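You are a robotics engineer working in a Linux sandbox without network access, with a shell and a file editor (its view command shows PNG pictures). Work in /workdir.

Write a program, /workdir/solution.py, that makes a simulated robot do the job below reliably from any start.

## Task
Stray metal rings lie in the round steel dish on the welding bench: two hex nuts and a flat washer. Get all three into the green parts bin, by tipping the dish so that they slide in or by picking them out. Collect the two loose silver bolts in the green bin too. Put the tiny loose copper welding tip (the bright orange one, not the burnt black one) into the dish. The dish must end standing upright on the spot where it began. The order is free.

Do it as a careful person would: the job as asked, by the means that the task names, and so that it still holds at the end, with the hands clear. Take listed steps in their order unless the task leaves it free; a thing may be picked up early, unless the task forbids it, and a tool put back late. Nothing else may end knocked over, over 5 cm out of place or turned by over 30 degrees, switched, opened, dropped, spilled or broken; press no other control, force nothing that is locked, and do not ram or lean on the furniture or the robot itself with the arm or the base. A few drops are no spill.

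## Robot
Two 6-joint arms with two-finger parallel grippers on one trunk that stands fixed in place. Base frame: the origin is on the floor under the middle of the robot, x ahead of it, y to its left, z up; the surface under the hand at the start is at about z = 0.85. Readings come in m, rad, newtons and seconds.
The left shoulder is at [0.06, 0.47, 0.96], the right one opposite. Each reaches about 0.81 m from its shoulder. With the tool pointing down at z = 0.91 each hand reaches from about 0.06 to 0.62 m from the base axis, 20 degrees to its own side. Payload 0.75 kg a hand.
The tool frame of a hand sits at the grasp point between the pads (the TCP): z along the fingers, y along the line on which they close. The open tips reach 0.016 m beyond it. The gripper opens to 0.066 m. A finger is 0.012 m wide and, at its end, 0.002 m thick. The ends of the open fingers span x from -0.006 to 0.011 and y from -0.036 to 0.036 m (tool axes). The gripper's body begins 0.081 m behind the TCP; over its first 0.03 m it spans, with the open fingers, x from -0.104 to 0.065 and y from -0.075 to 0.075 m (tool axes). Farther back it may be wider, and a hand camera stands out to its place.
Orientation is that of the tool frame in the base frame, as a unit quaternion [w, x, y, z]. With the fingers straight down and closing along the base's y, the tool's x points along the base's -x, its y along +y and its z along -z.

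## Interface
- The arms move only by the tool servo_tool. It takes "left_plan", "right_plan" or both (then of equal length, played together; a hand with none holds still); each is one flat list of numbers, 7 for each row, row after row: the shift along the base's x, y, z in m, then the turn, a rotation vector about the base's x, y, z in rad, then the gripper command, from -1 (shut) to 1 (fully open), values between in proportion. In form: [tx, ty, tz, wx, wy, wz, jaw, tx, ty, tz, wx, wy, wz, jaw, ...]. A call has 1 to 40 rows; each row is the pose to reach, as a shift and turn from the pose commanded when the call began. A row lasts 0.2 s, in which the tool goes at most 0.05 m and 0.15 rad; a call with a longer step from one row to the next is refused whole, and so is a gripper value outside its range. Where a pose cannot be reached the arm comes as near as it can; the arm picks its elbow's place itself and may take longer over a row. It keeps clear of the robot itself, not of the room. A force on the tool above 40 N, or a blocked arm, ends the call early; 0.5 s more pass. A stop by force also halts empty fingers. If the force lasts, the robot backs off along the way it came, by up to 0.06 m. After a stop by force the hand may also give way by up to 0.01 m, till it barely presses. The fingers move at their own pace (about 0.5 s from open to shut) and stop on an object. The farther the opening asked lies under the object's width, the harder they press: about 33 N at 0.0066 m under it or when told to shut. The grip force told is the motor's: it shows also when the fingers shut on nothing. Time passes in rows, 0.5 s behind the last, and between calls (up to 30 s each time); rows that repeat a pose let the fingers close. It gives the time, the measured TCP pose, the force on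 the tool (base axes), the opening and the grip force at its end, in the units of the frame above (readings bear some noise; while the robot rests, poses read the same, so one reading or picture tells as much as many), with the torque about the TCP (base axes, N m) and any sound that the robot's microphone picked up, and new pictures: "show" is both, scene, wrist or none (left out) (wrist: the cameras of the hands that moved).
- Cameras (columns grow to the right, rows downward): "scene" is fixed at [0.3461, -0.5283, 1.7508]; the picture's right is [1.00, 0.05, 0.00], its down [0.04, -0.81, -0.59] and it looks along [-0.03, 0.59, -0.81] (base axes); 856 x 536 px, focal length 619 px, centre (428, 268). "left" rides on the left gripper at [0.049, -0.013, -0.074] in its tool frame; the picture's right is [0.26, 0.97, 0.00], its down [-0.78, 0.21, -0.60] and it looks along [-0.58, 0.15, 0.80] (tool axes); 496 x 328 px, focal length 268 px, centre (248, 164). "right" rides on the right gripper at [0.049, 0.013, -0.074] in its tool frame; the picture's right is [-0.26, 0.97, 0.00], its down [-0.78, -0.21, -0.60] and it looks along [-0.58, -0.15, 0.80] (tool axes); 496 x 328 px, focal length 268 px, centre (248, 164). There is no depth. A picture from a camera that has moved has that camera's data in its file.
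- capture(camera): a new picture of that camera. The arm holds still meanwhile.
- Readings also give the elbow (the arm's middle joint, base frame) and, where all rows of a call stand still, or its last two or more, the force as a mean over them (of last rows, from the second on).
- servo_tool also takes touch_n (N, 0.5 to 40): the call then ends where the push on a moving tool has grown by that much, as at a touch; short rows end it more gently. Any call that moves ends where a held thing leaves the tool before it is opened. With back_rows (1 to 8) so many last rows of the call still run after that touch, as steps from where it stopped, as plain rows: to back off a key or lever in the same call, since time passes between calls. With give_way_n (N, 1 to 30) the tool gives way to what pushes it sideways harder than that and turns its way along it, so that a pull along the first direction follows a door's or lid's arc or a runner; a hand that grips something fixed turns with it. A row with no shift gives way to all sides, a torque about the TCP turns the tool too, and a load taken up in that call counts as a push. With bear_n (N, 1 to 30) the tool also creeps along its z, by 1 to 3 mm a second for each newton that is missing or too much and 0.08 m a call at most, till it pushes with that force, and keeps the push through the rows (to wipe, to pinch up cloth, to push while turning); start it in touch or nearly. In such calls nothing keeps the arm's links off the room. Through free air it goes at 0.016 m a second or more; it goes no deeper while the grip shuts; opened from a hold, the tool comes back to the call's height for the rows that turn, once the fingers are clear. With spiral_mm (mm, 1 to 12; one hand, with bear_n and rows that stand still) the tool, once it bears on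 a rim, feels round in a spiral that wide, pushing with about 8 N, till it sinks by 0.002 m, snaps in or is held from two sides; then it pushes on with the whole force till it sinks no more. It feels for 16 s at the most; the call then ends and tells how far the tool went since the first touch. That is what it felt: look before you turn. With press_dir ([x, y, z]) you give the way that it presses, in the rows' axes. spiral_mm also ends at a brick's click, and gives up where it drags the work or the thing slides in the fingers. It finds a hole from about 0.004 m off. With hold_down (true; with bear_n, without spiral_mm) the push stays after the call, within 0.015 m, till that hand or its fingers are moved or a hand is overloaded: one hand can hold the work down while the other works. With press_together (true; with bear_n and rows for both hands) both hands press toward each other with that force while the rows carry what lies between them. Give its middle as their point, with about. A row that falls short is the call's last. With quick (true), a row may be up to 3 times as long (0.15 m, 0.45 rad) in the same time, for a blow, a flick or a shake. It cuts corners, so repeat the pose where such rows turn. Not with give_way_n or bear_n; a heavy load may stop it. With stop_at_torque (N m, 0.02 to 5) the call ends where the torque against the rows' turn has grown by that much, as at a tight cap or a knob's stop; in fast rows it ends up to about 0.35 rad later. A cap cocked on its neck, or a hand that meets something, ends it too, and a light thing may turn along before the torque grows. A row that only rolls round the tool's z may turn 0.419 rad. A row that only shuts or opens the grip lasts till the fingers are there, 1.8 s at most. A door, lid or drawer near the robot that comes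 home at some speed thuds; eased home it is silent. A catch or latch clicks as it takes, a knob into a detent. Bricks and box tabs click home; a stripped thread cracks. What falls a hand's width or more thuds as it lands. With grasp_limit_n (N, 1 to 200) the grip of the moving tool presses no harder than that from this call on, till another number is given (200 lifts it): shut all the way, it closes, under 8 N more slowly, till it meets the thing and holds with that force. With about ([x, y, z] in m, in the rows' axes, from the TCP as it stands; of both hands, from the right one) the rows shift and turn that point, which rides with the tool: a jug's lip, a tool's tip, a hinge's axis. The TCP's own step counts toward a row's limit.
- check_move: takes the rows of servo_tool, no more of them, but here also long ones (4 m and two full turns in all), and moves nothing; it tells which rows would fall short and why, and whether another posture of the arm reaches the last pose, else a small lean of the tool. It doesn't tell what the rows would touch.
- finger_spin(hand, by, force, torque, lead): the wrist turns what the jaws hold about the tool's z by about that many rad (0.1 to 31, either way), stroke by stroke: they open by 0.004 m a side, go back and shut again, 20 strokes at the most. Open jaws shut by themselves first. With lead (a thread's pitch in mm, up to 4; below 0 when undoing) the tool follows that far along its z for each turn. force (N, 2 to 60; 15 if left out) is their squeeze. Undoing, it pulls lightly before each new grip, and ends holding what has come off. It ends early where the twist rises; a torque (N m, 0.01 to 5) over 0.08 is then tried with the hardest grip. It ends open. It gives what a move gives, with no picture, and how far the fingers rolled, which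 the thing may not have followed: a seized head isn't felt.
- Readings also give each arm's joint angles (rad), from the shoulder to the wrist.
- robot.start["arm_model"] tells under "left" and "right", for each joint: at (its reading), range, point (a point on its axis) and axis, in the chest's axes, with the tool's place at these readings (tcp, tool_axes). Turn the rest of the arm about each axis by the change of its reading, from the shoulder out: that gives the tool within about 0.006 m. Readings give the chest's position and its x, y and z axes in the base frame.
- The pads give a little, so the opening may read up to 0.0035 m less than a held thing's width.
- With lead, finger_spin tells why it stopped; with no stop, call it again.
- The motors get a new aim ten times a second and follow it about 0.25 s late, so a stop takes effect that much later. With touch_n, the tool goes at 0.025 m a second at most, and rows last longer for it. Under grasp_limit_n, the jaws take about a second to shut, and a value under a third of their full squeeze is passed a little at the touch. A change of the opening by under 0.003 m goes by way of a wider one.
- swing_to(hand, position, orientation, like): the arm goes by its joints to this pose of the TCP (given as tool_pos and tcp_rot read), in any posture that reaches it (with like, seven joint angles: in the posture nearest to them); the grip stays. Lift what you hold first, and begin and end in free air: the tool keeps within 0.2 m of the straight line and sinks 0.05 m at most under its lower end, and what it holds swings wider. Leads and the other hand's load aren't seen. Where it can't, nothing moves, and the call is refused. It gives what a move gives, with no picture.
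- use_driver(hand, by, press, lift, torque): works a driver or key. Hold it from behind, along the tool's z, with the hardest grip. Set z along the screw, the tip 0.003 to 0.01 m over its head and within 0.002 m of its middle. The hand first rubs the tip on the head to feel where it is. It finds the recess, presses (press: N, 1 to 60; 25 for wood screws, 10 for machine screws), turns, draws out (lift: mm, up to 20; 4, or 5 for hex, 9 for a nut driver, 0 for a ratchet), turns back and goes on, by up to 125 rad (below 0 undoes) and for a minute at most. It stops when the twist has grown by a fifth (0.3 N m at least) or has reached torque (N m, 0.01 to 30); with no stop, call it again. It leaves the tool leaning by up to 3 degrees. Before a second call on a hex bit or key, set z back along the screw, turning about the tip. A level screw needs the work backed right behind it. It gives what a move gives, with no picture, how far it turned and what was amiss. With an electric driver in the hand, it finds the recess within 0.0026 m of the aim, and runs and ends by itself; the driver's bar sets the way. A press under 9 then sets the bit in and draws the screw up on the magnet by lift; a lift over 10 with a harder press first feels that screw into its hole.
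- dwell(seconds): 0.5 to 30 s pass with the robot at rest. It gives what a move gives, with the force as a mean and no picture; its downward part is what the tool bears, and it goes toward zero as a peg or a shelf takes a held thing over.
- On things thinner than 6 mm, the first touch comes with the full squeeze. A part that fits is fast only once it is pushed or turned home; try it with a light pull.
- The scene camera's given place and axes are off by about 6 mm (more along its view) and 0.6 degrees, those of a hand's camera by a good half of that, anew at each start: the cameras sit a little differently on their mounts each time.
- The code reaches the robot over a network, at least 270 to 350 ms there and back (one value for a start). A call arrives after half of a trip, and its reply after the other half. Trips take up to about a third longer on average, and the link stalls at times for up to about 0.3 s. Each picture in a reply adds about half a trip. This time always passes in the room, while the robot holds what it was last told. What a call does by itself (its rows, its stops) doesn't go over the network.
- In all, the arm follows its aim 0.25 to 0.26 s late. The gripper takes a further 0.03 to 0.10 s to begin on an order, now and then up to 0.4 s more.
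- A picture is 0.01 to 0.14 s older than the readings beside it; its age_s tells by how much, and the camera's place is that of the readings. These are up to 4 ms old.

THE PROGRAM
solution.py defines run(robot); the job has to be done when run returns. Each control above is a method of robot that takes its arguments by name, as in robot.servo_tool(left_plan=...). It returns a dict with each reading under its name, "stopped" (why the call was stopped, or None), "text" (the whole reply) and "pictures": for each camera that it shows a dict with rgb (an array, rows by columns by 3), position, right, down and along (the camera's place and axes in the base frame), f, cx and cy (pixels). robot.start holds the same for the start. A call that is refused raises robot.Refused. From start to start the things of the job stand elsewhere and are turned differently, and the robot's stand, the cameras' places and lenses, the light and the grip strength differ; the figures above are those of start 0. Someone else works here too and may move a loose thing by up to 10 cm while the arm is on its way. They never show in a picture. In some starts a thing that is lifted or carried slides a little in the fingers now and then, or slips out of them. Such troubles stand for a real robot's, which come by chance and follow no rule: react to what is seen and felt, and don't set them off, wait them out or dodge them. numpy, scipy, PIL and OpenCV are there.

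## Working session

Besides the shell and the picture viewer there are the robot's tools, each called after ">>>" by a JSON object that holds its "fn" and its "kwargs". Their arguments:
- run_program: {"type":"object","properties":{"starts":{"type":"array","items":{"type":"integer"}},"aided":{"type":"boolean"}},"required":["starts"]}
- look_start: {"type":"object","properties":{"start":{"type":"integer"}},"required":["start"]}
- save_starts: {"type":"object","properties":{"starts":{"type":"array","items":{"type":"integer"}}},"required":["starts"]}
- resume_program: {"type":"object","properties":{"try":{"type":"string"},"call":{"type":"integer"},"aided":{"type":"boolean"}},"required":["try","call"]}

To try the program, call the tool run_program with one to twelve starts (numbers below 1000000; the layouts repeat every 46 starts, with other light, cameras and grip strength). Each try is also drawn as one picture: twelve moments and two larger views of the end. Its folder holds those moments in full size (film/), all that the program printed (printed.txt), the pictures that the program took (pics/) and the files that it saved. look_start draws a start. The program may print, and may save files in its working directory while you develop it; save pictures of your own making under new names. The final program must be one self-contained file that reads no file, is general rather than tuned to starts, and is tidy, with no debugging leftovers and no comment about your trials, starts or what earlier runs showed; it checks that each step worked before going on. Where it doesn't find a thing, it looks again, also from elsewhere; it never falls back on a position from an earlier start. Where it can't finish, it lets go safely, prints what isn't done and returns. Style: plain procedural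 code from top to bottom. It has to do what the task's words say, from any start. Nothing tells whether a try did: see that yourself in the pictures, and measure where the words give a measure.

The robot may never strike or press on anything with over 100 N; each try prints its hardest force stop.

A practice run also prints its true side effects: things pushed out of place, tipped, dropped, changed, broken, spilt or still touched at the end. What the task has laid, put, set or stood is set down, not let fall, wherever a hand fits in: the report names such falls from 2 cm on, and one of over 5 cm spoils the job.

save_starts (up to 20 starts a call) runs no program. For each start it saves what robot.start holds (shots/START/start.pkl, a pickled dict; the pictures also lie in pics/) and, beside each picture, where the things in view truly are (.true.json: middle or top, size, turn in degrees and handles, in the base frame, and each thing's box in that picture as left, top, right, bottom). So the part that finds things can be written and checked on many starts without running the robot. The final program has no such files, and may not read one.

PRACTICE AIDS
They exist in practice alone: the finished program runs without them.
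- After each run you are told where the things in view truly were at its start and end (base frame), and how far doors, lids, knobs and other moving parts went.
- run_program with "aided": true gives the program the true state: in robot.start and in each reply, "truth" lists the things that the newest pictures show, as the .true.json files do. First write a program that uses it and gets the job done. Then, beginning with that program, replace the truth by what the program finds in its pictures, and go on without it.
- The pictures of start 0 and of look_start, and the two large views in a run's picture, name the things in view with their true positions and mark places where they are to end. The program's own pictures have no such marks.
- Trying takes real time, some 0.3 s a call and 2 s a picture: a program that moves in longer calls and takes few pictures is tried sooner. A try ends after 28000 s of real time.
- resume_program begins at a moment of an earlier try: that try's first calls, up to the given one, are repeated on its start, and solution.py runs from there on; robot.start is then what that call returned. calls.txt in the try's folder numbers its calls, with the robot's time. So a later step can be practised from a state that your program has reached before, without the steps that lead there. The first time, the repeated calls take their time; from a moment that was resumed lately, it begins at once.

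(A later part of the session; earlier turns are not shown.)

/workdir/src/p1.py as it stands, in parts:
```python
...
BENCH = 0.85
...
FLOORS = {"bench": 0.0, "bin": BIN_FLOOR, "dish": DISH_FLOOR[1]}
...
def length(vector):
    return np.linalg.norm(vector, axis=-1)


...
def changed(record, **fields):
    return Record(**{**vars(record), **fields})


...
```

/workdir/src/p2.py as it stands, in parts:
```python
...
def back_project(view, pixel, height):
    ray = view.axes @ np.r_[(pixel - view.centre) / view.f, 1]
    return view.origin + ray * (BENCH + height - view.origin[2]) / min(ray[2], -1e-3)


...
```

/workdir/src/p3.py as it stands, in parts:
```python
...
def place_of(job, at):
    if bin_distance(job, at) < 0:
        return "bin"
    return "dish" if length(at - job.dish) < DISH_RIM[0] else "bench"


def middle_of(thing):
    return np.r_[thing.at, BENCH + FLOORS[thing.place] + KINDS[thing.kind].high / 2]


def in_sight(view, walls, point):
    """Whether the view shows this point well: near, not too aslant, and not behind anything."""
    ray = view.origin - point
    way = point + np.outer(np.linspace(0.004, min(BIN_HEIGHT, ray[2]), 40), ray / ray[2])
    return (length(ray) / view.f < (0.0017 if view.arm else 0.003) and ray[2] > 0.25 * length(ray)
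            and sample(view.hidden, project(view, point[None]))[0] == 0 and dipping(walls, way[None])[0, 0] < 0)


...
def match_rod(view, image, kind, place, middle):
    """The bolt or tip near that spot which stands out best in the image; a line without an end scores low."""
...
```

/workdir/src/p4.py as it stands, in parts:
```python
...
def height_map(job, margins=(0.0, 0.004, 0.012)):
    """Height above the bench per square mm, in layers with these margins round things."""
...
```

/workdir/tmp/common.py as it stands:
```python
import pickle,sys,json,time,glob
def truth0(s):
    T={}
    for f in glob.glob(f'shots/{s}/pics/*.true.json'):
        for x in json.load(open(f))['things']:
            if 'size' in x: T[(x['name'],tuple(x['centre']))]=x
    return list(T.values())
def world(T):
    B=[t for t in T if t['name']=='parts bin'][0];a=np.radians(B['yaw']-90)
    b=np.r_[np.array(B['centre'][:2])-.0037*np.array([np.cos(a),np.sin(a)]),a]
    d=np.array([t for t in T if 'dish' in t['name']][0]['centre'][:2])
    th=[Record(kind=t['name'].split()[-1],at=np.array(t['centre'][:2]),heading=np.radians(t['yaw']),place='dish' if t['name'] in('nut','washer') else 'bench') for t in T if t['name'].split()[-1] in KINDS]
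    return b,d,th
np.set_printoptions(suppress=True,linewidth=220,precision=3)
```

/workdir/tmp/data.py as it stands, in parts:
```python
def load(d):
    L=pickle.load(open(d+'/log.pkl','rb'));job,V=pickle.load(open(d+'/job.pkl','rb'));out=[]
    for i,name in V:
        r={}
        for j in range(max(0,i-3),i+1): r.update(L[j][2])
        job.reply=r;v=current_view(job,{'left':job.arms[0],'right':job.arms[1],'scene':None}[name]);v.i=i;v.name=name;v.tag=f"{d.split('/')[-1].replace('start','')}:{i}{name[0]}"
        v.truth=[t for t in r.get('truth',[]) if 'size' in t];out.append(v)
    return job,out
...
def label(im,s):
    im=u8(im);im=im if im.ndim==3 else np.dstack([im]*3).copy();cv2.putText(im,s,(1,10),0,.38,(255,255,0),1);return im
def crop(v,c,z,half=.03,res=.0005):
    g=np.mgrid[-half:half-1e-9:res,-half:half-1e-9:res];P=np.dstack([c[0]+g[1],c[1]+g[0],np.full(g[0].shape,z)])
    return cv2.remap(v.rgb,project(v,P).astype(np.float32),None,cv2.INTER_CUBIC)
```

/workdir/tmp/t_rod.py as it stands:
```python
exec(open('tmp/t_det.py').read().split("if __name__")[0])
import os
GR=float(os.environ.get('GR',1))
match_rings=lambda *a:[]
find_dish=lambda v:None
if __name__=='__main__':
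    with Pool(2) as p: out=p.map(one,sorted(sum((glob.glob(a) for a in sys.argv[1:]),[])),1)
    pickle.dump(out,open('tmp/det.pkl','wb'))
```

```bash
cd /workdir; cat > tmp/where.py <<'E'
import json,glob,numpy as np,pickle
D={}
for s in range(36):
    seen={}
    for f in glob.glob(f'shots/{s}/pics/*.true.json'):
        for t in json.load(open(f))['things']:
            c=t.get('centre') or t.get('top')
            seen[(t['name'],tuple(c))]=1
    for n,c in seen: D.setdefault(n,[]).append((s,*c))
for n,v in D.items():
    v=np.array(v);print(n,len(v),v[:,1:].min(0),v[:,1:].max(0))
    if 'tip' in n or n=='bolt': print('   x',np.sort(v[:,1]).round(2)); print('   y',np.sort(v[:,2]).round(2))
names=set()
for d in sorted(glob.glob('runs/01[34]*')):
    L=pickle.load(open(d+'/log.pkl','rb'));X={}
    for n,k,r in L:
        for t in r.get('truth',[]):
            if t['name'].split()[-1] not in('washer','nut','bolt','bin','dish'): X.setdefault(t['name'],t.get('centre') or t.get('top'))
    print(d,X)
E
python tmp/where.py; python - <<'E'
import cv2,numpy as np
ims=[cv2.resize(cv2.imread(f'/workdir/shots/{s}/pics/000_scene.png'),(642,402)) for s in (27,29,31,32,33,35)]
cv2.imwrite('/workdir/tmp/v.png',np.vstack([np.hstack(ims[:3]),np.hstack(ims[3:])]))
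E
```

```text
washer 36 [ 0.307 -0.369  0.865] [0.542 0.009 0.865]
parts bin 36 [ 0.315 -0.162  0.912] [0.539 0.236 0.912]
nut 72 [ 0.283 -0.409  0.868] [ 0.566 -0.031  0.868]
bolt 72 [0.244 0.059 0.859] [0.625 0.511 0.859]
   x [0.24 0.25 0.25 0.25 0.26 0.27 0.28 0.29 0.3  0.3  0.31 0.32 0.32 0.32
 0.32 0.32 0.33 0.33 0.33 0.33 0.33 0.33 0.34 0.35 0.36 0.36 0.36 0.36
 0.37 0.38 0.38 0.38 0.38 0.38 0.38 0.38 0.39 0.39 0.4  0.4  0.4  0.41
 0.41 0.42 0.42 0.42 0.42 0.43 0.44 0.45 0.45 0.45 0.46 0.46 0.46 0.46
 0.47 0.47 0.48 0.49 0.5  0.5  0.53 0.54 0.54 0.55 0.56 0.56 0.58 0.59
 0.61 0.62]
   y [0.06 0.07 0.08 0.09 0.1  0.1  0.12 0.12 0.15 0.16 0.17 0.17 0.18 0.18
 0.18 0.19 0.2  0.21 0.22 0.22 0.22 0.23 0.23 0.23 0.23 0.24 0.24 0.24
 0.24 0.24 0.25 0.25 0.25 0.25 0.26 0.26 0.27 0.29 0.29 0.29 0.3  0.3
 0.31 0.31 0.32 0.32 0.32 0.32 0.33 0.33 0.33 0.33 0.33 0.33 0.34 0.35
 0.36 0.36 0.37 0.38 0.4  0.4  0.41 0.42 0.42 0.44 0.44 0.45 0.45 0.48
 0.49 0.51]
new contact tip 36 [ 0.474 -0.318  0.853] [0.709 0.083 0.853]
   x [0.47 0.48 0.48 0.49 0.5  0.5  0.51 0.52 0.53 0.54 0.54 0.55 0.55 0.56
 0.56 0.57 0.57 0.57 0.58 0.58 0.59 0.59 0.6  0.61 0.61 0.62 0.62 0.62
 0.62 0.62 0.62 0.64 0.65 0.66 0.67 0.71]
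   y [-0.32 -0.3  -0.29 -0.29 -0.27 -0.26 -0.24 -0.23 -0.23 -0.23 -0.23 -0.22
 -0.19 -0.18 -0.16 -0.16 -0.15 -0.14 -0.14 -0.14 -0.14 -0.13 -0.12 -0.12
 -0.09 -0.09 -0.07 -0.07 -0.06 -0.03 -0.02  0.02  0.02  0.04  0.04  0.08]
steel parts dish 36 [ 0.307 -0.389  0.871] [ 0.542 -0.011  0.871]
vice handle 7 [0.217 0.63  0.928] [0.267 0.83  0.928]
vice jaw 11 [0.391 0.63  0.912] [0.442 0.83  0.912]
runs/013_start13 {'new contact tip': [0.553, -0.22, 0.853], 'vice handle': [0.217, 0.83, 0.928], 'vice jaw': [0.391, 0.83, 0.912], 'practice plate': [0.74, -0.2, 0.853], 'tee joint base plate': [0.77, 0.0, 0.854], 'upright web plate': [0.77, 0.0, 0.883], 'wide lap plate': [0.77, 0.24, 0.852], 'rusty flat bar': [0.75, 0.5, 0.856], 'narrow lap strip': [0.785, 0.24, 0.857], 'welding torch': [0.803, -0.39, 0.865], 'marker pen': [0.89, -0.25, 0.859], 'torch trigger': [0.804, -0.397, 0.865]}
runs/013_start15 {'new contact tip': [0.572, -0.028, 0.853], 'vice handle': [0.267, 0.88, 0.928], 'upright web plate': [0.82, 0.05, 0.883], 'practice plate': [0.79, -0.15, 0.853], 'tee joint base plate': [0.82, 0.05, 0.854], 'wide lap plate': [0.82, 0.29, 0.852], 'narrow lap strip': [0.835, 0.29, 0.857], 'vice jaw': [0.442, 0.88, 0.912], 'rusty flat bar': [0.8, 0.55, 0.856], 'marker pen': [0.94, -0.2, 0.859], 'welding torch': [0.853, -0.34, 0.865]}
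runs/013_start16 {'new contact tip': [0.478, -0.165, 0.853], 'vice handle': [0.217, 0.83, 0.928], 'vice jaw': [0.391, 0.83, 0.912], 'upright web plate': [0.77, 0.0, 0.883], 'tee joint base plate': [0.77, 0.0, 0.854], 'practice plate': [0.74, -0.2, 0.853], 'wide lap plate': [0.77, 0.24, 0.852], 'narrow lap strip': [0.785, 0.24, 0.857], 'rusty flat bar': [0.75, 0.5, 0.856], 'marker pen': [0.89, -0.25, 0.859], 'welding torch': [0.803, -0.39, 0.865]}
runs/013_start17 {'new contact tip': [0.479, -0.139, 0.853], 'vice handle': [0.217, 0.83, 0.928], 'vice jaw': [0.392, 0.83, 0.912], 'practice plate': [0.74, -0.2, 0.853], 'upright web plate': [0.77, 0.0, 0.883], 'tee joint base plate': [0.77, 0.0, 0.854], 'rusty flat bar': [0.75, 0.5, 0.856], 'wide lap plate': [0.77, 0.24, 0.852], 'narrow lap strip': [0.785, 0.24, 0.857], 'turntable speed dial': [0.876, 0.5, 0.906], 'square foot plate': [0.94, 0.28, 0.855], 'turntable switch': [0.877, 0.62, 0.906], 'welding torch': [0.803, -0.39, 0.865], 'marker pen': [0.89, -0.25, 0.859]}
runs/013_start18 {'new contact tip': [0.556, -0.227, 0.853], 'vice handle': [0.217, 0.63, 0.928], 'vice jaw': [0.392, 0.63, 0.912], 'tee joint base plate': [0.77, -0.2, 0.854], 'practice plate': [0.74, -0.4, 0.853], 'upright web plate': [0.77, -0.2, 0.883], 'rusty flat bar': [0.75, 0.3, 0.856], 'wide lap plate': [0.77, 0.04, 0.852], 'narrow lap strip': [0.785, 0.04, 0.857], 'marker pen': [0.89, -0.45, 0.859]}
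runs/013_start19 {'new contact tip': [0.667, -0.269, 0.853], 'upright web plate': [0.82, 0.0, 0.883], 'tee joint base plate': [0.82, 0.0, 0.854], 'wide lap plate': [0.82, 0.24, 0.852], 'narrow lap strip': [0.835, 0.24, 0.857], 'practice plate': [0.79, -0.2, 0.853], 'torch trigger': [0.854, -0.397, 0.865], 'welding torch': [0.853, -0.39, 0.865], 'marker pen': [0.94, -0.25, 0.859], 'rusty flat bar': [0.8, 0.5, 0.856], 'square foot plate': [0.99, 0.28, 0.855], 'short steel beam': [1.05, 0.0, 0.898], 'angle cleat': [1.05, 0.07, 0.971], 'pliers': [1.073, -0.383, 0.858], 'vice jaw': [0.442, 0.83, 0.912], 'vice handle': [0.267, 0.83, 0.928]}
runs/013_start20 {'new contact tip': [0.619, 0.083, 0.853], 'vice handle': [0.267, 0.88, 0.928], 'upright web plate': [0.82, 0.05, 0.883], 'tee joint base plate': [0.82, 0.05, 0.854], 'practice plate': [0.79, -0.15, 0.853], 'wide lap plate': [0.82, 0.29, 0.852], 'narrow lap strip': [0.835, 0.29, 0.857], 'rusty flat bar': [0.8, 0.55, 0.856], 'turntable speed dial': [0.926, 0.55, 0.906], 'square foot plate': [0.99, 0.33, 0.855], 'short steel beam': [1.05, 0.05, 0.898], 'marker pen': [0.94, -0.2, 0.859]}
runs/013_start21 {'new contact tip': [0.486, 0.037, 0.853], 'vice handle': [0.217, 0.83, 0.928], 'vice jaw': [0.391, 0.83, 0.912], 'tee joint base plate': [0.77, 0.0, 0.854], 'practice plate': [0.74, -0.2, 0.853], 'upright web plate': [0.77, 0.0, 0.883], 'wide lap plate': [0.77, 0.24, 0.852], 'narrow lap strip': [0.785, 0.24, 0.857], 'rusty flat bar': [0.75, 0.5, 0.856]}
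runs/013_start22 {'new contact tip': [0.663, -0.294, 0.853], 'vice handle': [0.217, 0.78, 0.928], 'vice jaw': [0.392, 0.78, 0.912], 'upright web plate': [0.77, -0.05, 0.883], 'tee joint base plate': [0.77, -0.05, 0.854], 'wide lap plate': [0.77, 0.19, 0.852], 'narrow lap strip': [0.785, 0.19, 0.857], 'practice plate': [0.74, -0.25, 0.853], 'welding torch': [0.803, -0.44, 0.865], 'marker pen': [0.89, -0.3, 0.859], 'rusty flat bar': [0.75, 0.45, 0.856], 'square foot plate': [0.94, 0.23, 0.855], 'short steel beam': [1.0, -0.05, 0.898], 'pliers': [1.023, -0.433, 0.858]}
runs/013_start23 {'new contact tip': [0.615, -0.176, 0.853], 'practice plate': [0.74, -0.15, 0.853], 'torch trigger': [0.804, -0.347, 0.865], 'welding torch': [0.803, -0.34, 0.865], 'upright web plate': [0.77, 0.05, 0.883], 'tee joint base plate': [0.77, 0.05, 0.854], 'wide lap plate': [0.77, 0.29, 0.852], 'marker pen': [0.89, -0.2, 0.859], 'pliers': [1.023, -0.333, 0.858], 'short steel beam': [1.0, 0.05, 0.898]}
runs/013_start24 {'new contact tip': [0.616, -0.089, 0.853], 'vice jaw': [0.392, 0.83, 0.912], 'wide lap plate': [0.77, 0.24, 0.852], 'upright web plate': [0.77, 0.0, 0.883], 'narrow lap strip': [0.785, 0.24, 0.857], 'tee joint base plate': [0.77, 0.0, 0.854], 'practice plate': [0.74, -0.2, 0.853], 'vice handle': [0.217, 0.83, 0.928], 'torch trigger': [0.804, -0.397, 0.865], 'welding torch': [0.803, -0.39, 0.865], 'rusty flat bar': [0.75, 0.5, 0.856], 'turntable speed dial': [0.876, 0.5, 0.906], 'square foot plate': [0.94, 0.28, 0.855], 'marker pen': [0.89, -0.25, 0.859]}
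runs/013_start25 {'new contact tip': [0.604, -0.188, 0.853], 'vice handle': [0.267, 0.88, 0.928], 'practice plate': [0.79, -0.15, 0.853], 'upright web plate': [0.82, 0.05, 0.883], 'tee joint base plate': [0.82, 0.05, 0.854], 'wide lap plate': [0.82, 0.29, 0.852], 'narrow lap strip': [0.835, 0.29, 0.857], 'torch trigger': [0.854, -0.347, 0.865], 'rusty flat bar': [0.8, 0.55, 0.856], 'welding torch': [0.853, -0.34, 0.865], 'marker pen': [0.94, -0.2, 0.859]}
runs/014_start15 {'new contact tip': [0.572, -0.028, 0.853], 'vice handle': [0.267, 0.88, 0.928], 'practice plate': [0.79, -0.15, 0.853], 'upright web plate': [0.82, 0.05, 0.883], 'tee joint base plate': [0.82, 0.05, 0.854], 'wide lap plate': [0.82, 0.29, 0.852], 'vice jaw': [0.442, 0.88, 0.912], 'rusty flat bar': [0.8, 0.55, 0.856], 'narrow lap strip': [0.835, 0.29, 0.857], 'torch trigger': [0.854, -0.347, 0.865], 'marker pen': [0.94, -0.2, 0.859], 'welding torch': [0.853, -0.34, 0.865]}
runs/014_start19 {'new contact tip': [0.667, -0.269, 0.853], 'upright web plate': [0.82, 0.0, 0.883], 'tee joint base plate': [0.82, 0.0, 0.854], 'wide lap plate': [0.82, 0.24, 0.852], 'narrow lap strip': [0.835, 0.24, 0.857], 'practice plate': [0.79, -0.2, 0.853], 'vice handle': [0.267, 0.83, 0.928], 'vice jaw': [0.442, 0.83, 0.912], 'torch trigger': [0.854, -0.397, 0.865], 'welding torch': [0.853, -0.39, 0.865], 'marker pen': [0.94, -0.25, 0.859], 'rusty flat bar': [0.8, 0.5, 0.856], 'square foot plate': [0.99, 0.28, 0.855], 'pliers': [1.073, -0.383, 0.858]}
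runs/014_start24 {'new contact tip': [0.616, -0.089, 0.853], 'vice jaw': [0.392, 0.83, 0.912], 'upright web plate': [0.77, 0.0, 0.883], 'wide lap plate': [0.77, 0.24, 0.852], 'tee joint base plate': [0.77, 0.0, 0.854], 'narrow lap strip': [0.785, 0.24, 0.857], 'practice plate': [0.74, -0.2, 0.853], 'welding torch': [0.803, -0.39, 0.865], 'rusty flat bar': [0.75, 0.5, 0.856], 'turntable speed dial': [0.876, 0.5, 0.906], 'square foot plate': [0.94, 0.28, 0.855], 'marker pen': [0.89, -0.25, 0.859], 'short steel beam': [1.0, 0.0, 0.898]}
runs/014_start26 {'new contact tip': [0.539, -0.128, 0.853], 'vice jaw': [0.391, 0.83, 0.912], 'upright web plate': [0.77, 0.0, 0.883], 'wide lap plate': [0.77, 0.24, 0.852], 'narrow lap strip': [0.785, 0.24, 0.857], 'tee joint base plate': [0.77, 0.0, 0.854], 'practice plate': [0.74, -0.2, 0.853], 'vice handle': [0.217, 0.83, 0.928], 'torch trigger': [0.804, -0.397, 0.865], 'welding torch': [0.803, -0.39, 0.865], 'rusty flat bar': [0.75, 0.5, 0.856], 'marker pen': [0.89, -0.25, 0.859]}
runs/014_start27 {'new contact tip': [0.589, -0.23, 0.853], 'vice handle': [0.217, 0.88, 0.928], 'practice plate': [0.74, -0.15, 0.853], 'upright web plate': [0.77, 0.05, 0.883], 'tee joint base plate': [0.77, 0.05, 0.854], 'wide lap plate': [0.77, 0.29, 0.852], 'narrow lap strip': [0.785, 0.29, 0.857], 'torch trigger': [0.804, -0.347, 0.865], 'welding torch': [0.803, -0.34, 0.865], 'rusty flat bar': [0.75, 0.55, 0.856], 'marker pen': [0.89, -0.2, 0.859], 'pliers': [1.023, -0.333, 0.858], 'short steel beam': [1.0, 0.05, 0.898], 'wire brush': [1.13, -0.17, 0.87], 'angle cleat': [1.0, 0.12, 0.971]}
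runs/014_start28 {'new contact tip': [0.585, -0.291, 0.853], 'vice jaw': [0.391, 0.83, 0.912], 'practice plate': [0.74, -0.2, 0.853], 'upright web plate': [0.77, 0.0, 0.883], 'tee joint base plate': [0.77, 0.0, 0.854], 'torch trigger': [0.804, -0.397, 0.865], 'welding torch': [0.803, -0.39, 0.865], 'wide lap plate': [0.77, 0.24, 0.852], 'narrow lap strip': [0.785, 0.24, 0.857], 'marker pen': [0.89, -0.25, 0.859], 'pliers': [1.023, -0.383, 0.858]}
runs/014_start29 {'new contact tip': [0.606, -0.237, 0.853], 'vice handle': [0.217, 0.83, 0.928], 'vice jaw': [0.391, 0.83, 0.912], 'upright web plate': [0.77, 0.0, 0.883], 'practice plate': [0.74, -0.2, 0.853], 'tee joint base plate': [0.77, 0.0, 0.854], 'wide lap plate': [0.77, 0.24, 0.852], 'narrow lap strip': [0.785, 0.24, 0.857], 'torch trigger': [0.804, -0.397, 0.865], 'welding torch': [0.803, -0.39, 0.865], 'rusty flat bar': [0.75, 0.5, 0.856], 'marker pen': [0.89, -0.25, 0.859], 'pliers': [1.023, -0.383, 0.858], 'short steel beam': [1.0, 0.0, 0.898], 'wire brush': [1.13, -0.22, 0.87]}
runs/014_start30 {'new contact tip': [0.523, -0.024, 0.853], 'vice handle': [0.217, 0.88, 0.928], 'upright web plate': [0.77, 0.05, 0.883], 'tee joint base plate': [0.77, 0.05, 0.854], 'wide lap plate': [0.77, 0.29, 0.852], 'practice plate': [0.74, -0.15, 0.853], 'narrow lap strip': [0.785, 0.29, 0.857], 'rusty flat bar': [0.75, 0.55, 0.856], 'vice jaw': [0.391, 0.88, 0.912], 'turntable speed dial': [0.876, 0.55, 0.906], 'welding torch': [0.803, -0.34, 0.865]}
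```

View /workdir/tmp/v.png

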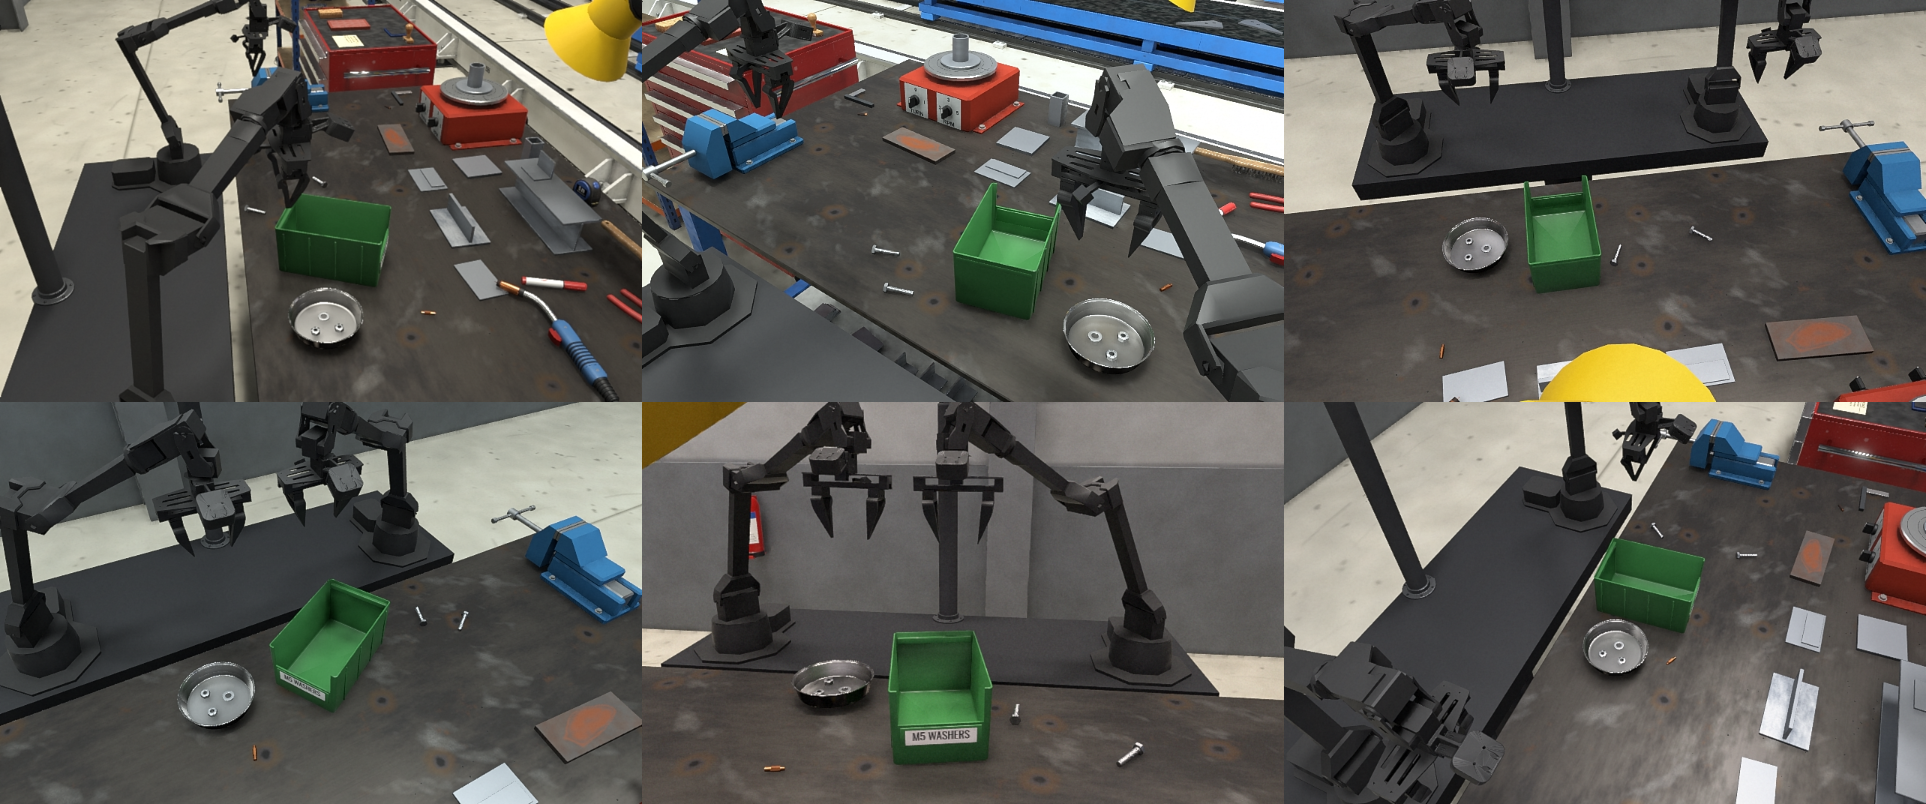

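```bash
cd /workdir; export OMP_NUM_THREADS=1 OPENBLAS_NUM_THREADS=1; cat tmp/t_det.py tmp/data.py; time python tmp/t_rod.py 'runs/014*' && cd tmp && cd .. && PYTHONDONTWRITEBYTECODE=1 python tmp/s_rod.py
```

```text
exec(''.join(open(f).read() for f in('src/p1.py','src/p2.py','src/p3.py','src/p4.py','tmp/common.py','tmp/data.py')))
from multiprocessing import Pool
cv2.setNumThreads(1)
LIKELY=.4
def one(d):
    job,V=load(d);R=[];D=[];S={int(l[1:l.index(']')]) for l in open(d+'/notes.txt') if 'SEEN' in l};t0=time.time();n=0
    dt=np.array([t for t in V[0].truth if 'dish' in t['name']][0]['centre'][:2])
    off=job.bin[:2]-world(V[-1].truth)[0][:2];job.dish=dt+off;walls=height_map(changed(job,things=[]))
    for v in V:
        B=[t for t in v.truth if t['name']=='parts bin']
        if B:
            a=np.radians(B[0]['yaw']-90);job.bin=np.r_[np.array(B[0]['centre'][:2])-.0037*direction(a)+off,a];walls=height_map(changed(job,things=[]))
        if v.arm is None and v.i not in S: continue
        if v.origin[2]<.955 and v.arm and length(back_project(v,v.centre*[1,.7],0)-v.origin)<.125: continue
        if v.arm is None or (sample(v.hidden,project(v,np.r_[job.dish,.87][None]))[0]==0 and v.origin[2]>1.02):
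            p=find_dish(v);D.append((v.tag,None if p is None else np.round((p-dt)*1e3),0))
        F=find_things(job,v,walls);used=set();n+=1
        for t in v.truth:
            k=t['name'].split()[-1]
            if k not in KINDS: continue
            at=np.array(t['centre'][:2])+off;th=Record(kind=k,at=at,place=place_of(job,at))
            m=[f for f in F if length(f.at-at)<(.03 if k in('bolt','tip') else .02) and (f.kind==k or length(f.at-at)<.008)]
            dist=length(middle_of(th)-v.origin);im=label(crop(v,at,middle_of(th)[2]-.002,.04,.0008),v.tag[4:])
            if m:
                f=m[0];used.add(id(f));R.append(dict(r='hit' if f.kind==k else 'wrong',kind=k,tag=v.tag,score=f.score,parts=getattr(f,'parts',0),err=f.at-at+off,dh=(np.degrees(f.heading)-t['yaw']+180)%360-180,place=th.place,dist=dist,im=im,at=at))
            elif in_sight(v,walls,middle_of(th)): R.append(dict(r='miss',kind=k,tag=v.tag,score=0,place=th.place,dist=dist,im=im))
        for f in F:
            if id(f) not in used: R.append(dict(r='false',kind=f.kind,tag=v.tag,score=f.score,parts=getattr(f,'parts',0),place=f.place,dist=length(middle_of(f)-v.origin),im=label(crop(v,f.at,middle_of(f)[2]-.002,.04,.0008),v.tag[4:]),at=f.at))
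    print(d,n,round((time.time()-t0)/n,2),'s/view',flush=True)
    return R,D
if __name__=='__main__':
    with Pool(2) as p: out=p.map(one,sorted(sum((glob.glob(a) for a in sys.argv[1:]),[])),1)
    pickle.dump(out,open('tmp/det.pkl','wb'))
def load(d):
    L=pickle.load(open(d+'/log.pkl','rb'));job,V=pickle.load(open(d+'/job.pkl','rb'));out=[]
    for i,name in V:
        r={}
        for j in range(max(0,i-3),i+1): r.update(L[j][2])
        job.reply=r;v=current_view(job,{'left':job.arms[0],'right':job.arms[1],'scene':None}[name]);v.i=i;v.name=name;v.tag=f"{d.split('/')[-1].replace('start','')}:{i}{name[0]}"
        v.truth=[t for t in r.get('truth',[]) if 'size' in t];out.append(v)
    return job,out
def u8(a): return np.ascontiguousarray(np.clip(a,0,255).astype(np.uint8))
def label(im,s):
    im=u8(im);im=im if im.ndim==3 else np.dstack([im]*3).copy();cv2.putText(im,s,(1,10),0,.38,(255,255,0),1);return im
def crop(v,c,z,half=.03,res=.0005):
    g=np.mgrid[-half:half-1e-9:res,-half:half-1e-9:res];P=np.dstack([c[0]+g[1],c[1]+g[0],np.full(g[0].shape,z)])
    return cv2.remap(v.rgb,project(v,P).astype(np.float32),None,cv2.INTER_CUBIC)
runs/014_start15 59 0.94 s/view
runs/014_start19 47 1.33 s/view
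runs/014_start26 48 1.16 s/view
runs/014_start24 52 1.6 s/view
runs/014_start27 38 0.7 s/view
runs/014_start28 41 0.79 s/view
runs/014_start30 43 0.74 s/view
runs/014_start29 62 1.0 s/view
bolt near 68 miss 0 wrong 0 pct [0.3  0.39 0.42 0.5  0.74] false [0.53, 0.47, 0.43, 0.43, 0.43, 0.43, 0.42, 0.42]
bolt far 25 miss 4 wrong 0 pct [0.33 0.36 0.44 0.55 0.78] false [0.6, 0.6, 0.59, 0.53, 0.44, 0.42, 0.41, 0.41]
bolt scene 89 miss 2 wrong 0 pct [0.24 0.28 0.42 0.69 0.92] false [0.74, 0.74, 0.74, 0.74, 0.73, 0.73, 0.73, 0.72]
bolt bin 18 miss 0 wrong 0 pct [0.3  0.3  0.32 0.5  0.65] false [0.39, 0.39, 0.37, 0.36, 0.34, 0.33, 0.3, 0.3]
tip near 51 miss 0 wrong 0 pct [0.23 0.4  0.44 0.76 0.83] false [0.52, 0.51, 0.51, 0.5, 0.47, 0.36, 0.34, 0.31]
tip far 34 miss 1 wrong 0 pct [0.32 0.36 0.48 0.59 0.69] false [0.59, 0.34, 0.31, 0.29, 0.28, 0.28, 0.28, 0.28]
tip scene 68 miss 0 wrong 0 pct [0.53 0.56 0.56 0.75 0.8 ] false [0.58, 0.57, 0.57, 0.54, 0.53, 0.53, 0.52, 0.38]
tip bin 0 miss 0 wrong 0 pct [0. 0. 0. 0. 0.] false []
real	3m30.585s
user	6m48.593s
sys	0m2.893s
```

View /workdir/tmp/v.png

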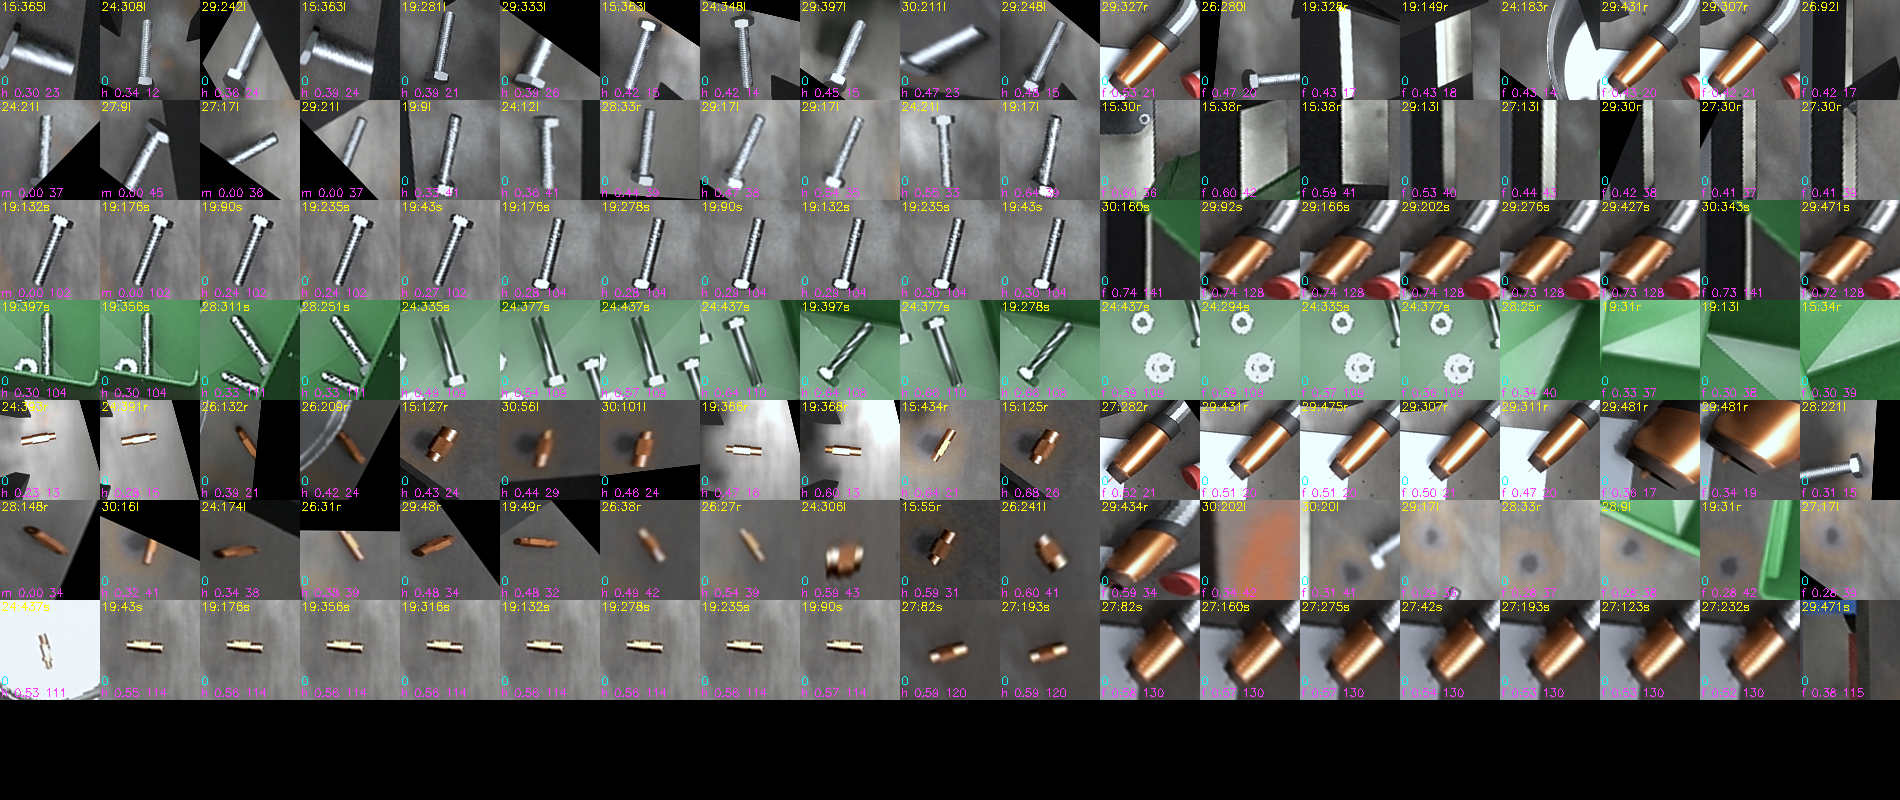

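```bash
cd /workdir; export OMP_NUM_THREADS=1 OPENBLAS_NUM_THREADS=1; cat > tmp/t_tip.py <<'E'
exec(''.join(open(f).read() for f in('src/p1.py','src/p2.py','src/p3.py','src/p4.py','tmp/common.py','tmp/data.py')))
from multiprocessing import Pool
cv2.setNumThreads(1)
VAR={'now':lambda r,g,b:(r-b)/45,'clip1.8':lambda r,g,b:np.minimum((r-b)/45,1.8),
 'ratio40':lambda r,g,b:3*np.log((r+40)/(b+40)),'ratio80':lambda r,g,b:4*np.log((r+80)/(b+80)),
 'ratio40c':lambda r,g,b:np.minimum(3.5*np.log((r+40)/(b+40)),2.),'ratio80c':lambda r,g,b:np.minimum(5*np.log((r+80)/(b+80)),2.)}
def one(d):
    job,V=load(d);R=[];S={int(l[1:l.index(']')]) for l in open(d+'/notes.txt') if 'SEEN' in l};ns=0
    off=job.bin[:2]-world(V[-1].truth)[0][:2];walls=height_map(changed(job,things=[]))
    pl=[t for v in V for t in v.truth if t['name']=='practice plate']
    for v in V:
        if v.arm is None:
            if v.i not in S: continue
            ns+=1
            if ns>1 and v is not V[-1]: continue
        if v.origin[2]<.955 and v.arm and length(back_project(v,v.centre*[1,.7],0)-v.origin)<.125: continue
        seeds=[('true',np.array(t['centre'][:2])+off) for t in v.truth if t['name']=='new contact tip']
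        if pl: seeds+=[('noz',np.array(pl[0]['centre'][:2])+[.04,-.03]+e) for e in([0,0],[.015,-.01],[-.01,.01])]
        seeds=[(n,s) for n,s in seeds if in_sight(v,walls,middle_of(Record(kind='tip',at=s,place=place_of(job,s))))]
        if not seeds: continue
        scale = v.f / length(back_project(v, v.centre * [1, 0.7], 0) - v.origin) / 1000
        rgb=cv2.split(cv2.GaussianBlur(v.rgb,(0,0),.5));sc=[]
        for f in VAR.values():
            im=cv2.GaussianBlur(ndimage.grey_closing(f(*rgb),int(4*scale)+1),(0,0),.7*scale);im[v.hidden>0]=np.nan
            m=[match_rod(v,im,'tip',place_of(job,s),s) for n,s in seeds];sc.append([(x.score,length(x.at-s)) for x,(n,s) in zip(m,seeds)])
        for (n,s),x in zip(seeds,np.swapaxes(sc,0,1)): R.append((n,v.tag,length(np.r_[s,BENCH]-v.origin),place_of(job,s),x,label(crop(v,s,BENCH+FLOORS[place_of(job,s)],.04,.0008),v.tag[4:])))
    return R
if __name__=='__main__':
    with Pool(2) as p: R=sum(p.map(one,sorted(sum((glob.glob(a) for a in sys.argv[1:]),[])),1),[])
    pickle.dump(R,open('tmp/tip.pkl','wb'))
    for nm,f in(('near',lambda r:r[2]<.3 and r[3]=='bench'),('dish',lambda r:r[2]<.3 and r[3]=='dish'),('far',lambda r:.3<=r[2]<.6),('scene',lambda r:r[2]>.6)):
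        T=np.array([r[4] for r in R if r[0]=='true' and f(r)]);F=np.array([r[4] for r in R if r[0]=='noz' and f(r)] or [T[0]*0])
        for i,k in enumerate(VAR): print(nm,k.ljust(9),len(T),np.percentile(T[:,i,0],[0,3,10,25,50]).round(2),'err',(np.percentile(T[:,i,1],[50,90])*1e3).round(1),'noz',len(F),np.sort(F[:,i,0])[::-1][:5].round(2))
E
time python tmp/t_tip.py 'runs/01[234]*'
```

```text
near now       116 [0.23 0.27 0.39 0.7  0.83] err [ 7.9 12.3] noz 34 [0.53 0.43 0.42 0.41 0.41]
near clip1.8   116 [0.23 0.27 0.39 0.7  0.82] err [ 7.9 12.3] noz 34 [0.35 0.35 0.34 0.32 0.3 ]
near ratio40   116 [0.26 0.31 0.4  0.66 0.88] err [ 8.3 12.9] noz 34 [0.46 0.44 0.4  0.4  0.4 ]
near ratio80   116 [0.26 0.31 0.4  0.69 0.88] err [ 8.1 12.5] noz 34 [0.49 0.44 0.42 0.4  0.39]
near ratio40c  116 [0.28 0.33 0.42 0.72 0.91] err [ 8.3 12.9] noz 34 [0.36 0.35 0.35 0.35 0.35]
near ratio80c  116 [0.28 0.32 0.43 0.77 0.91] err [ 8.2 12.7] noz 34 [0.37 0.36 0.36 0.35 0.34]
dish now       31 [0.33 0.78 0.87 0.91 0.93] err [ 7.2 10.4] noz 1 [0.]
dish clip1.8   31 [0.32 0.77 0.86 0.91 0.93] err [ 7.3 10.7] noz 1 [0.]
dish ratio40   31 [0.34 0.56 0.81 0.86 0.91] err [ 7.5 10.5] noz 1 [0.]
dish ratio80   31 [0.34 0.6  0.84 0.87 0.92] err [ 7.4 10.4] noz 1 [0.]
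dish ratio40c  31 [0.34 0.61 0.86 0.91 0.94] err [ 7.4 10.6] noz 1 [0.]
dish ratio80c  31 [0.34 0.68 0.91 0.93 0.96] err [ 7.5 10.5] noz 1 [0.]
far now       100 [0.17 0.32 0.42 0.61 0.68] err [ 8.6 14.5] noz 75 [0.59 0.59 0.58 0.53 0.52]
far clip1.8   100 [0.17 0.31 0.42 0.61 0.68] err [ 8.6 14.5] noz 75 [0.45 0.45 0.44 0.41 0.38]
far ratio40   100 [0.18 0.34 0.4  0.62 0.75] err [ 9.8 15. ] noz 75 [0.41 0.38 0.37 0.37 0.34]
far ratio80   100 [0.18 0.34 0.41 0.62 0.73] err [ 9.1 15. ] noz 75 [0.46 0.45 0.44 0.42 0.37]
far ratio40c  100 [0.19 0.35 0.42 0.69 0.81] err [ 9.8 15.3] noz 75 [0.34 0.34 0.31 0.31 0.3 ]
far ratio80c  100 [0.2  0.35 0.45 0.7  0.82] err [ 9.1 15.2] noz 75 [0.34 0.32 0.3  0.29 0.29]
scene now       28 [0.37 0.51 0.57 0.7  0.8 ] err [4.3 9.7] noz 18 [0.55 0.54 0.54 0.4  0.38]
scene clip1.8   28 [0.37 0.51 0.57 0.7  0.8 ] err [4.3 9.6] noz 18 [0.52 0.52 0.38 0.36 0.27]
scene ratio40   28 [0.32 0.44 0.55 0.68 0.81] err [ 4.4 10.6] noz 18 [0.69 0.65 0.64 0.47 0.41]
scene ratio80   28 [0.33 0.46 0.56 0.68 0.8 ] err [ 4.4 10. ] noz 18 [0.64 0.64 0.63 0.48 0.39]
scene ratio40c  28 [0.36 0.49 0.61 0.74 0.85] err [ 4.4 10.6] noz 18 [0.39 0.38 0.37 0.37 0.36]
scene ratio80c  28 [0.4  0.54 0.65 0.78 0.87] err [ 4.4 10.1] noz 18 [0.37 0.37 0.36 0.35 0.35]
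real	1m8.526s
user	2m0.238s
sys	0m5.969s
```

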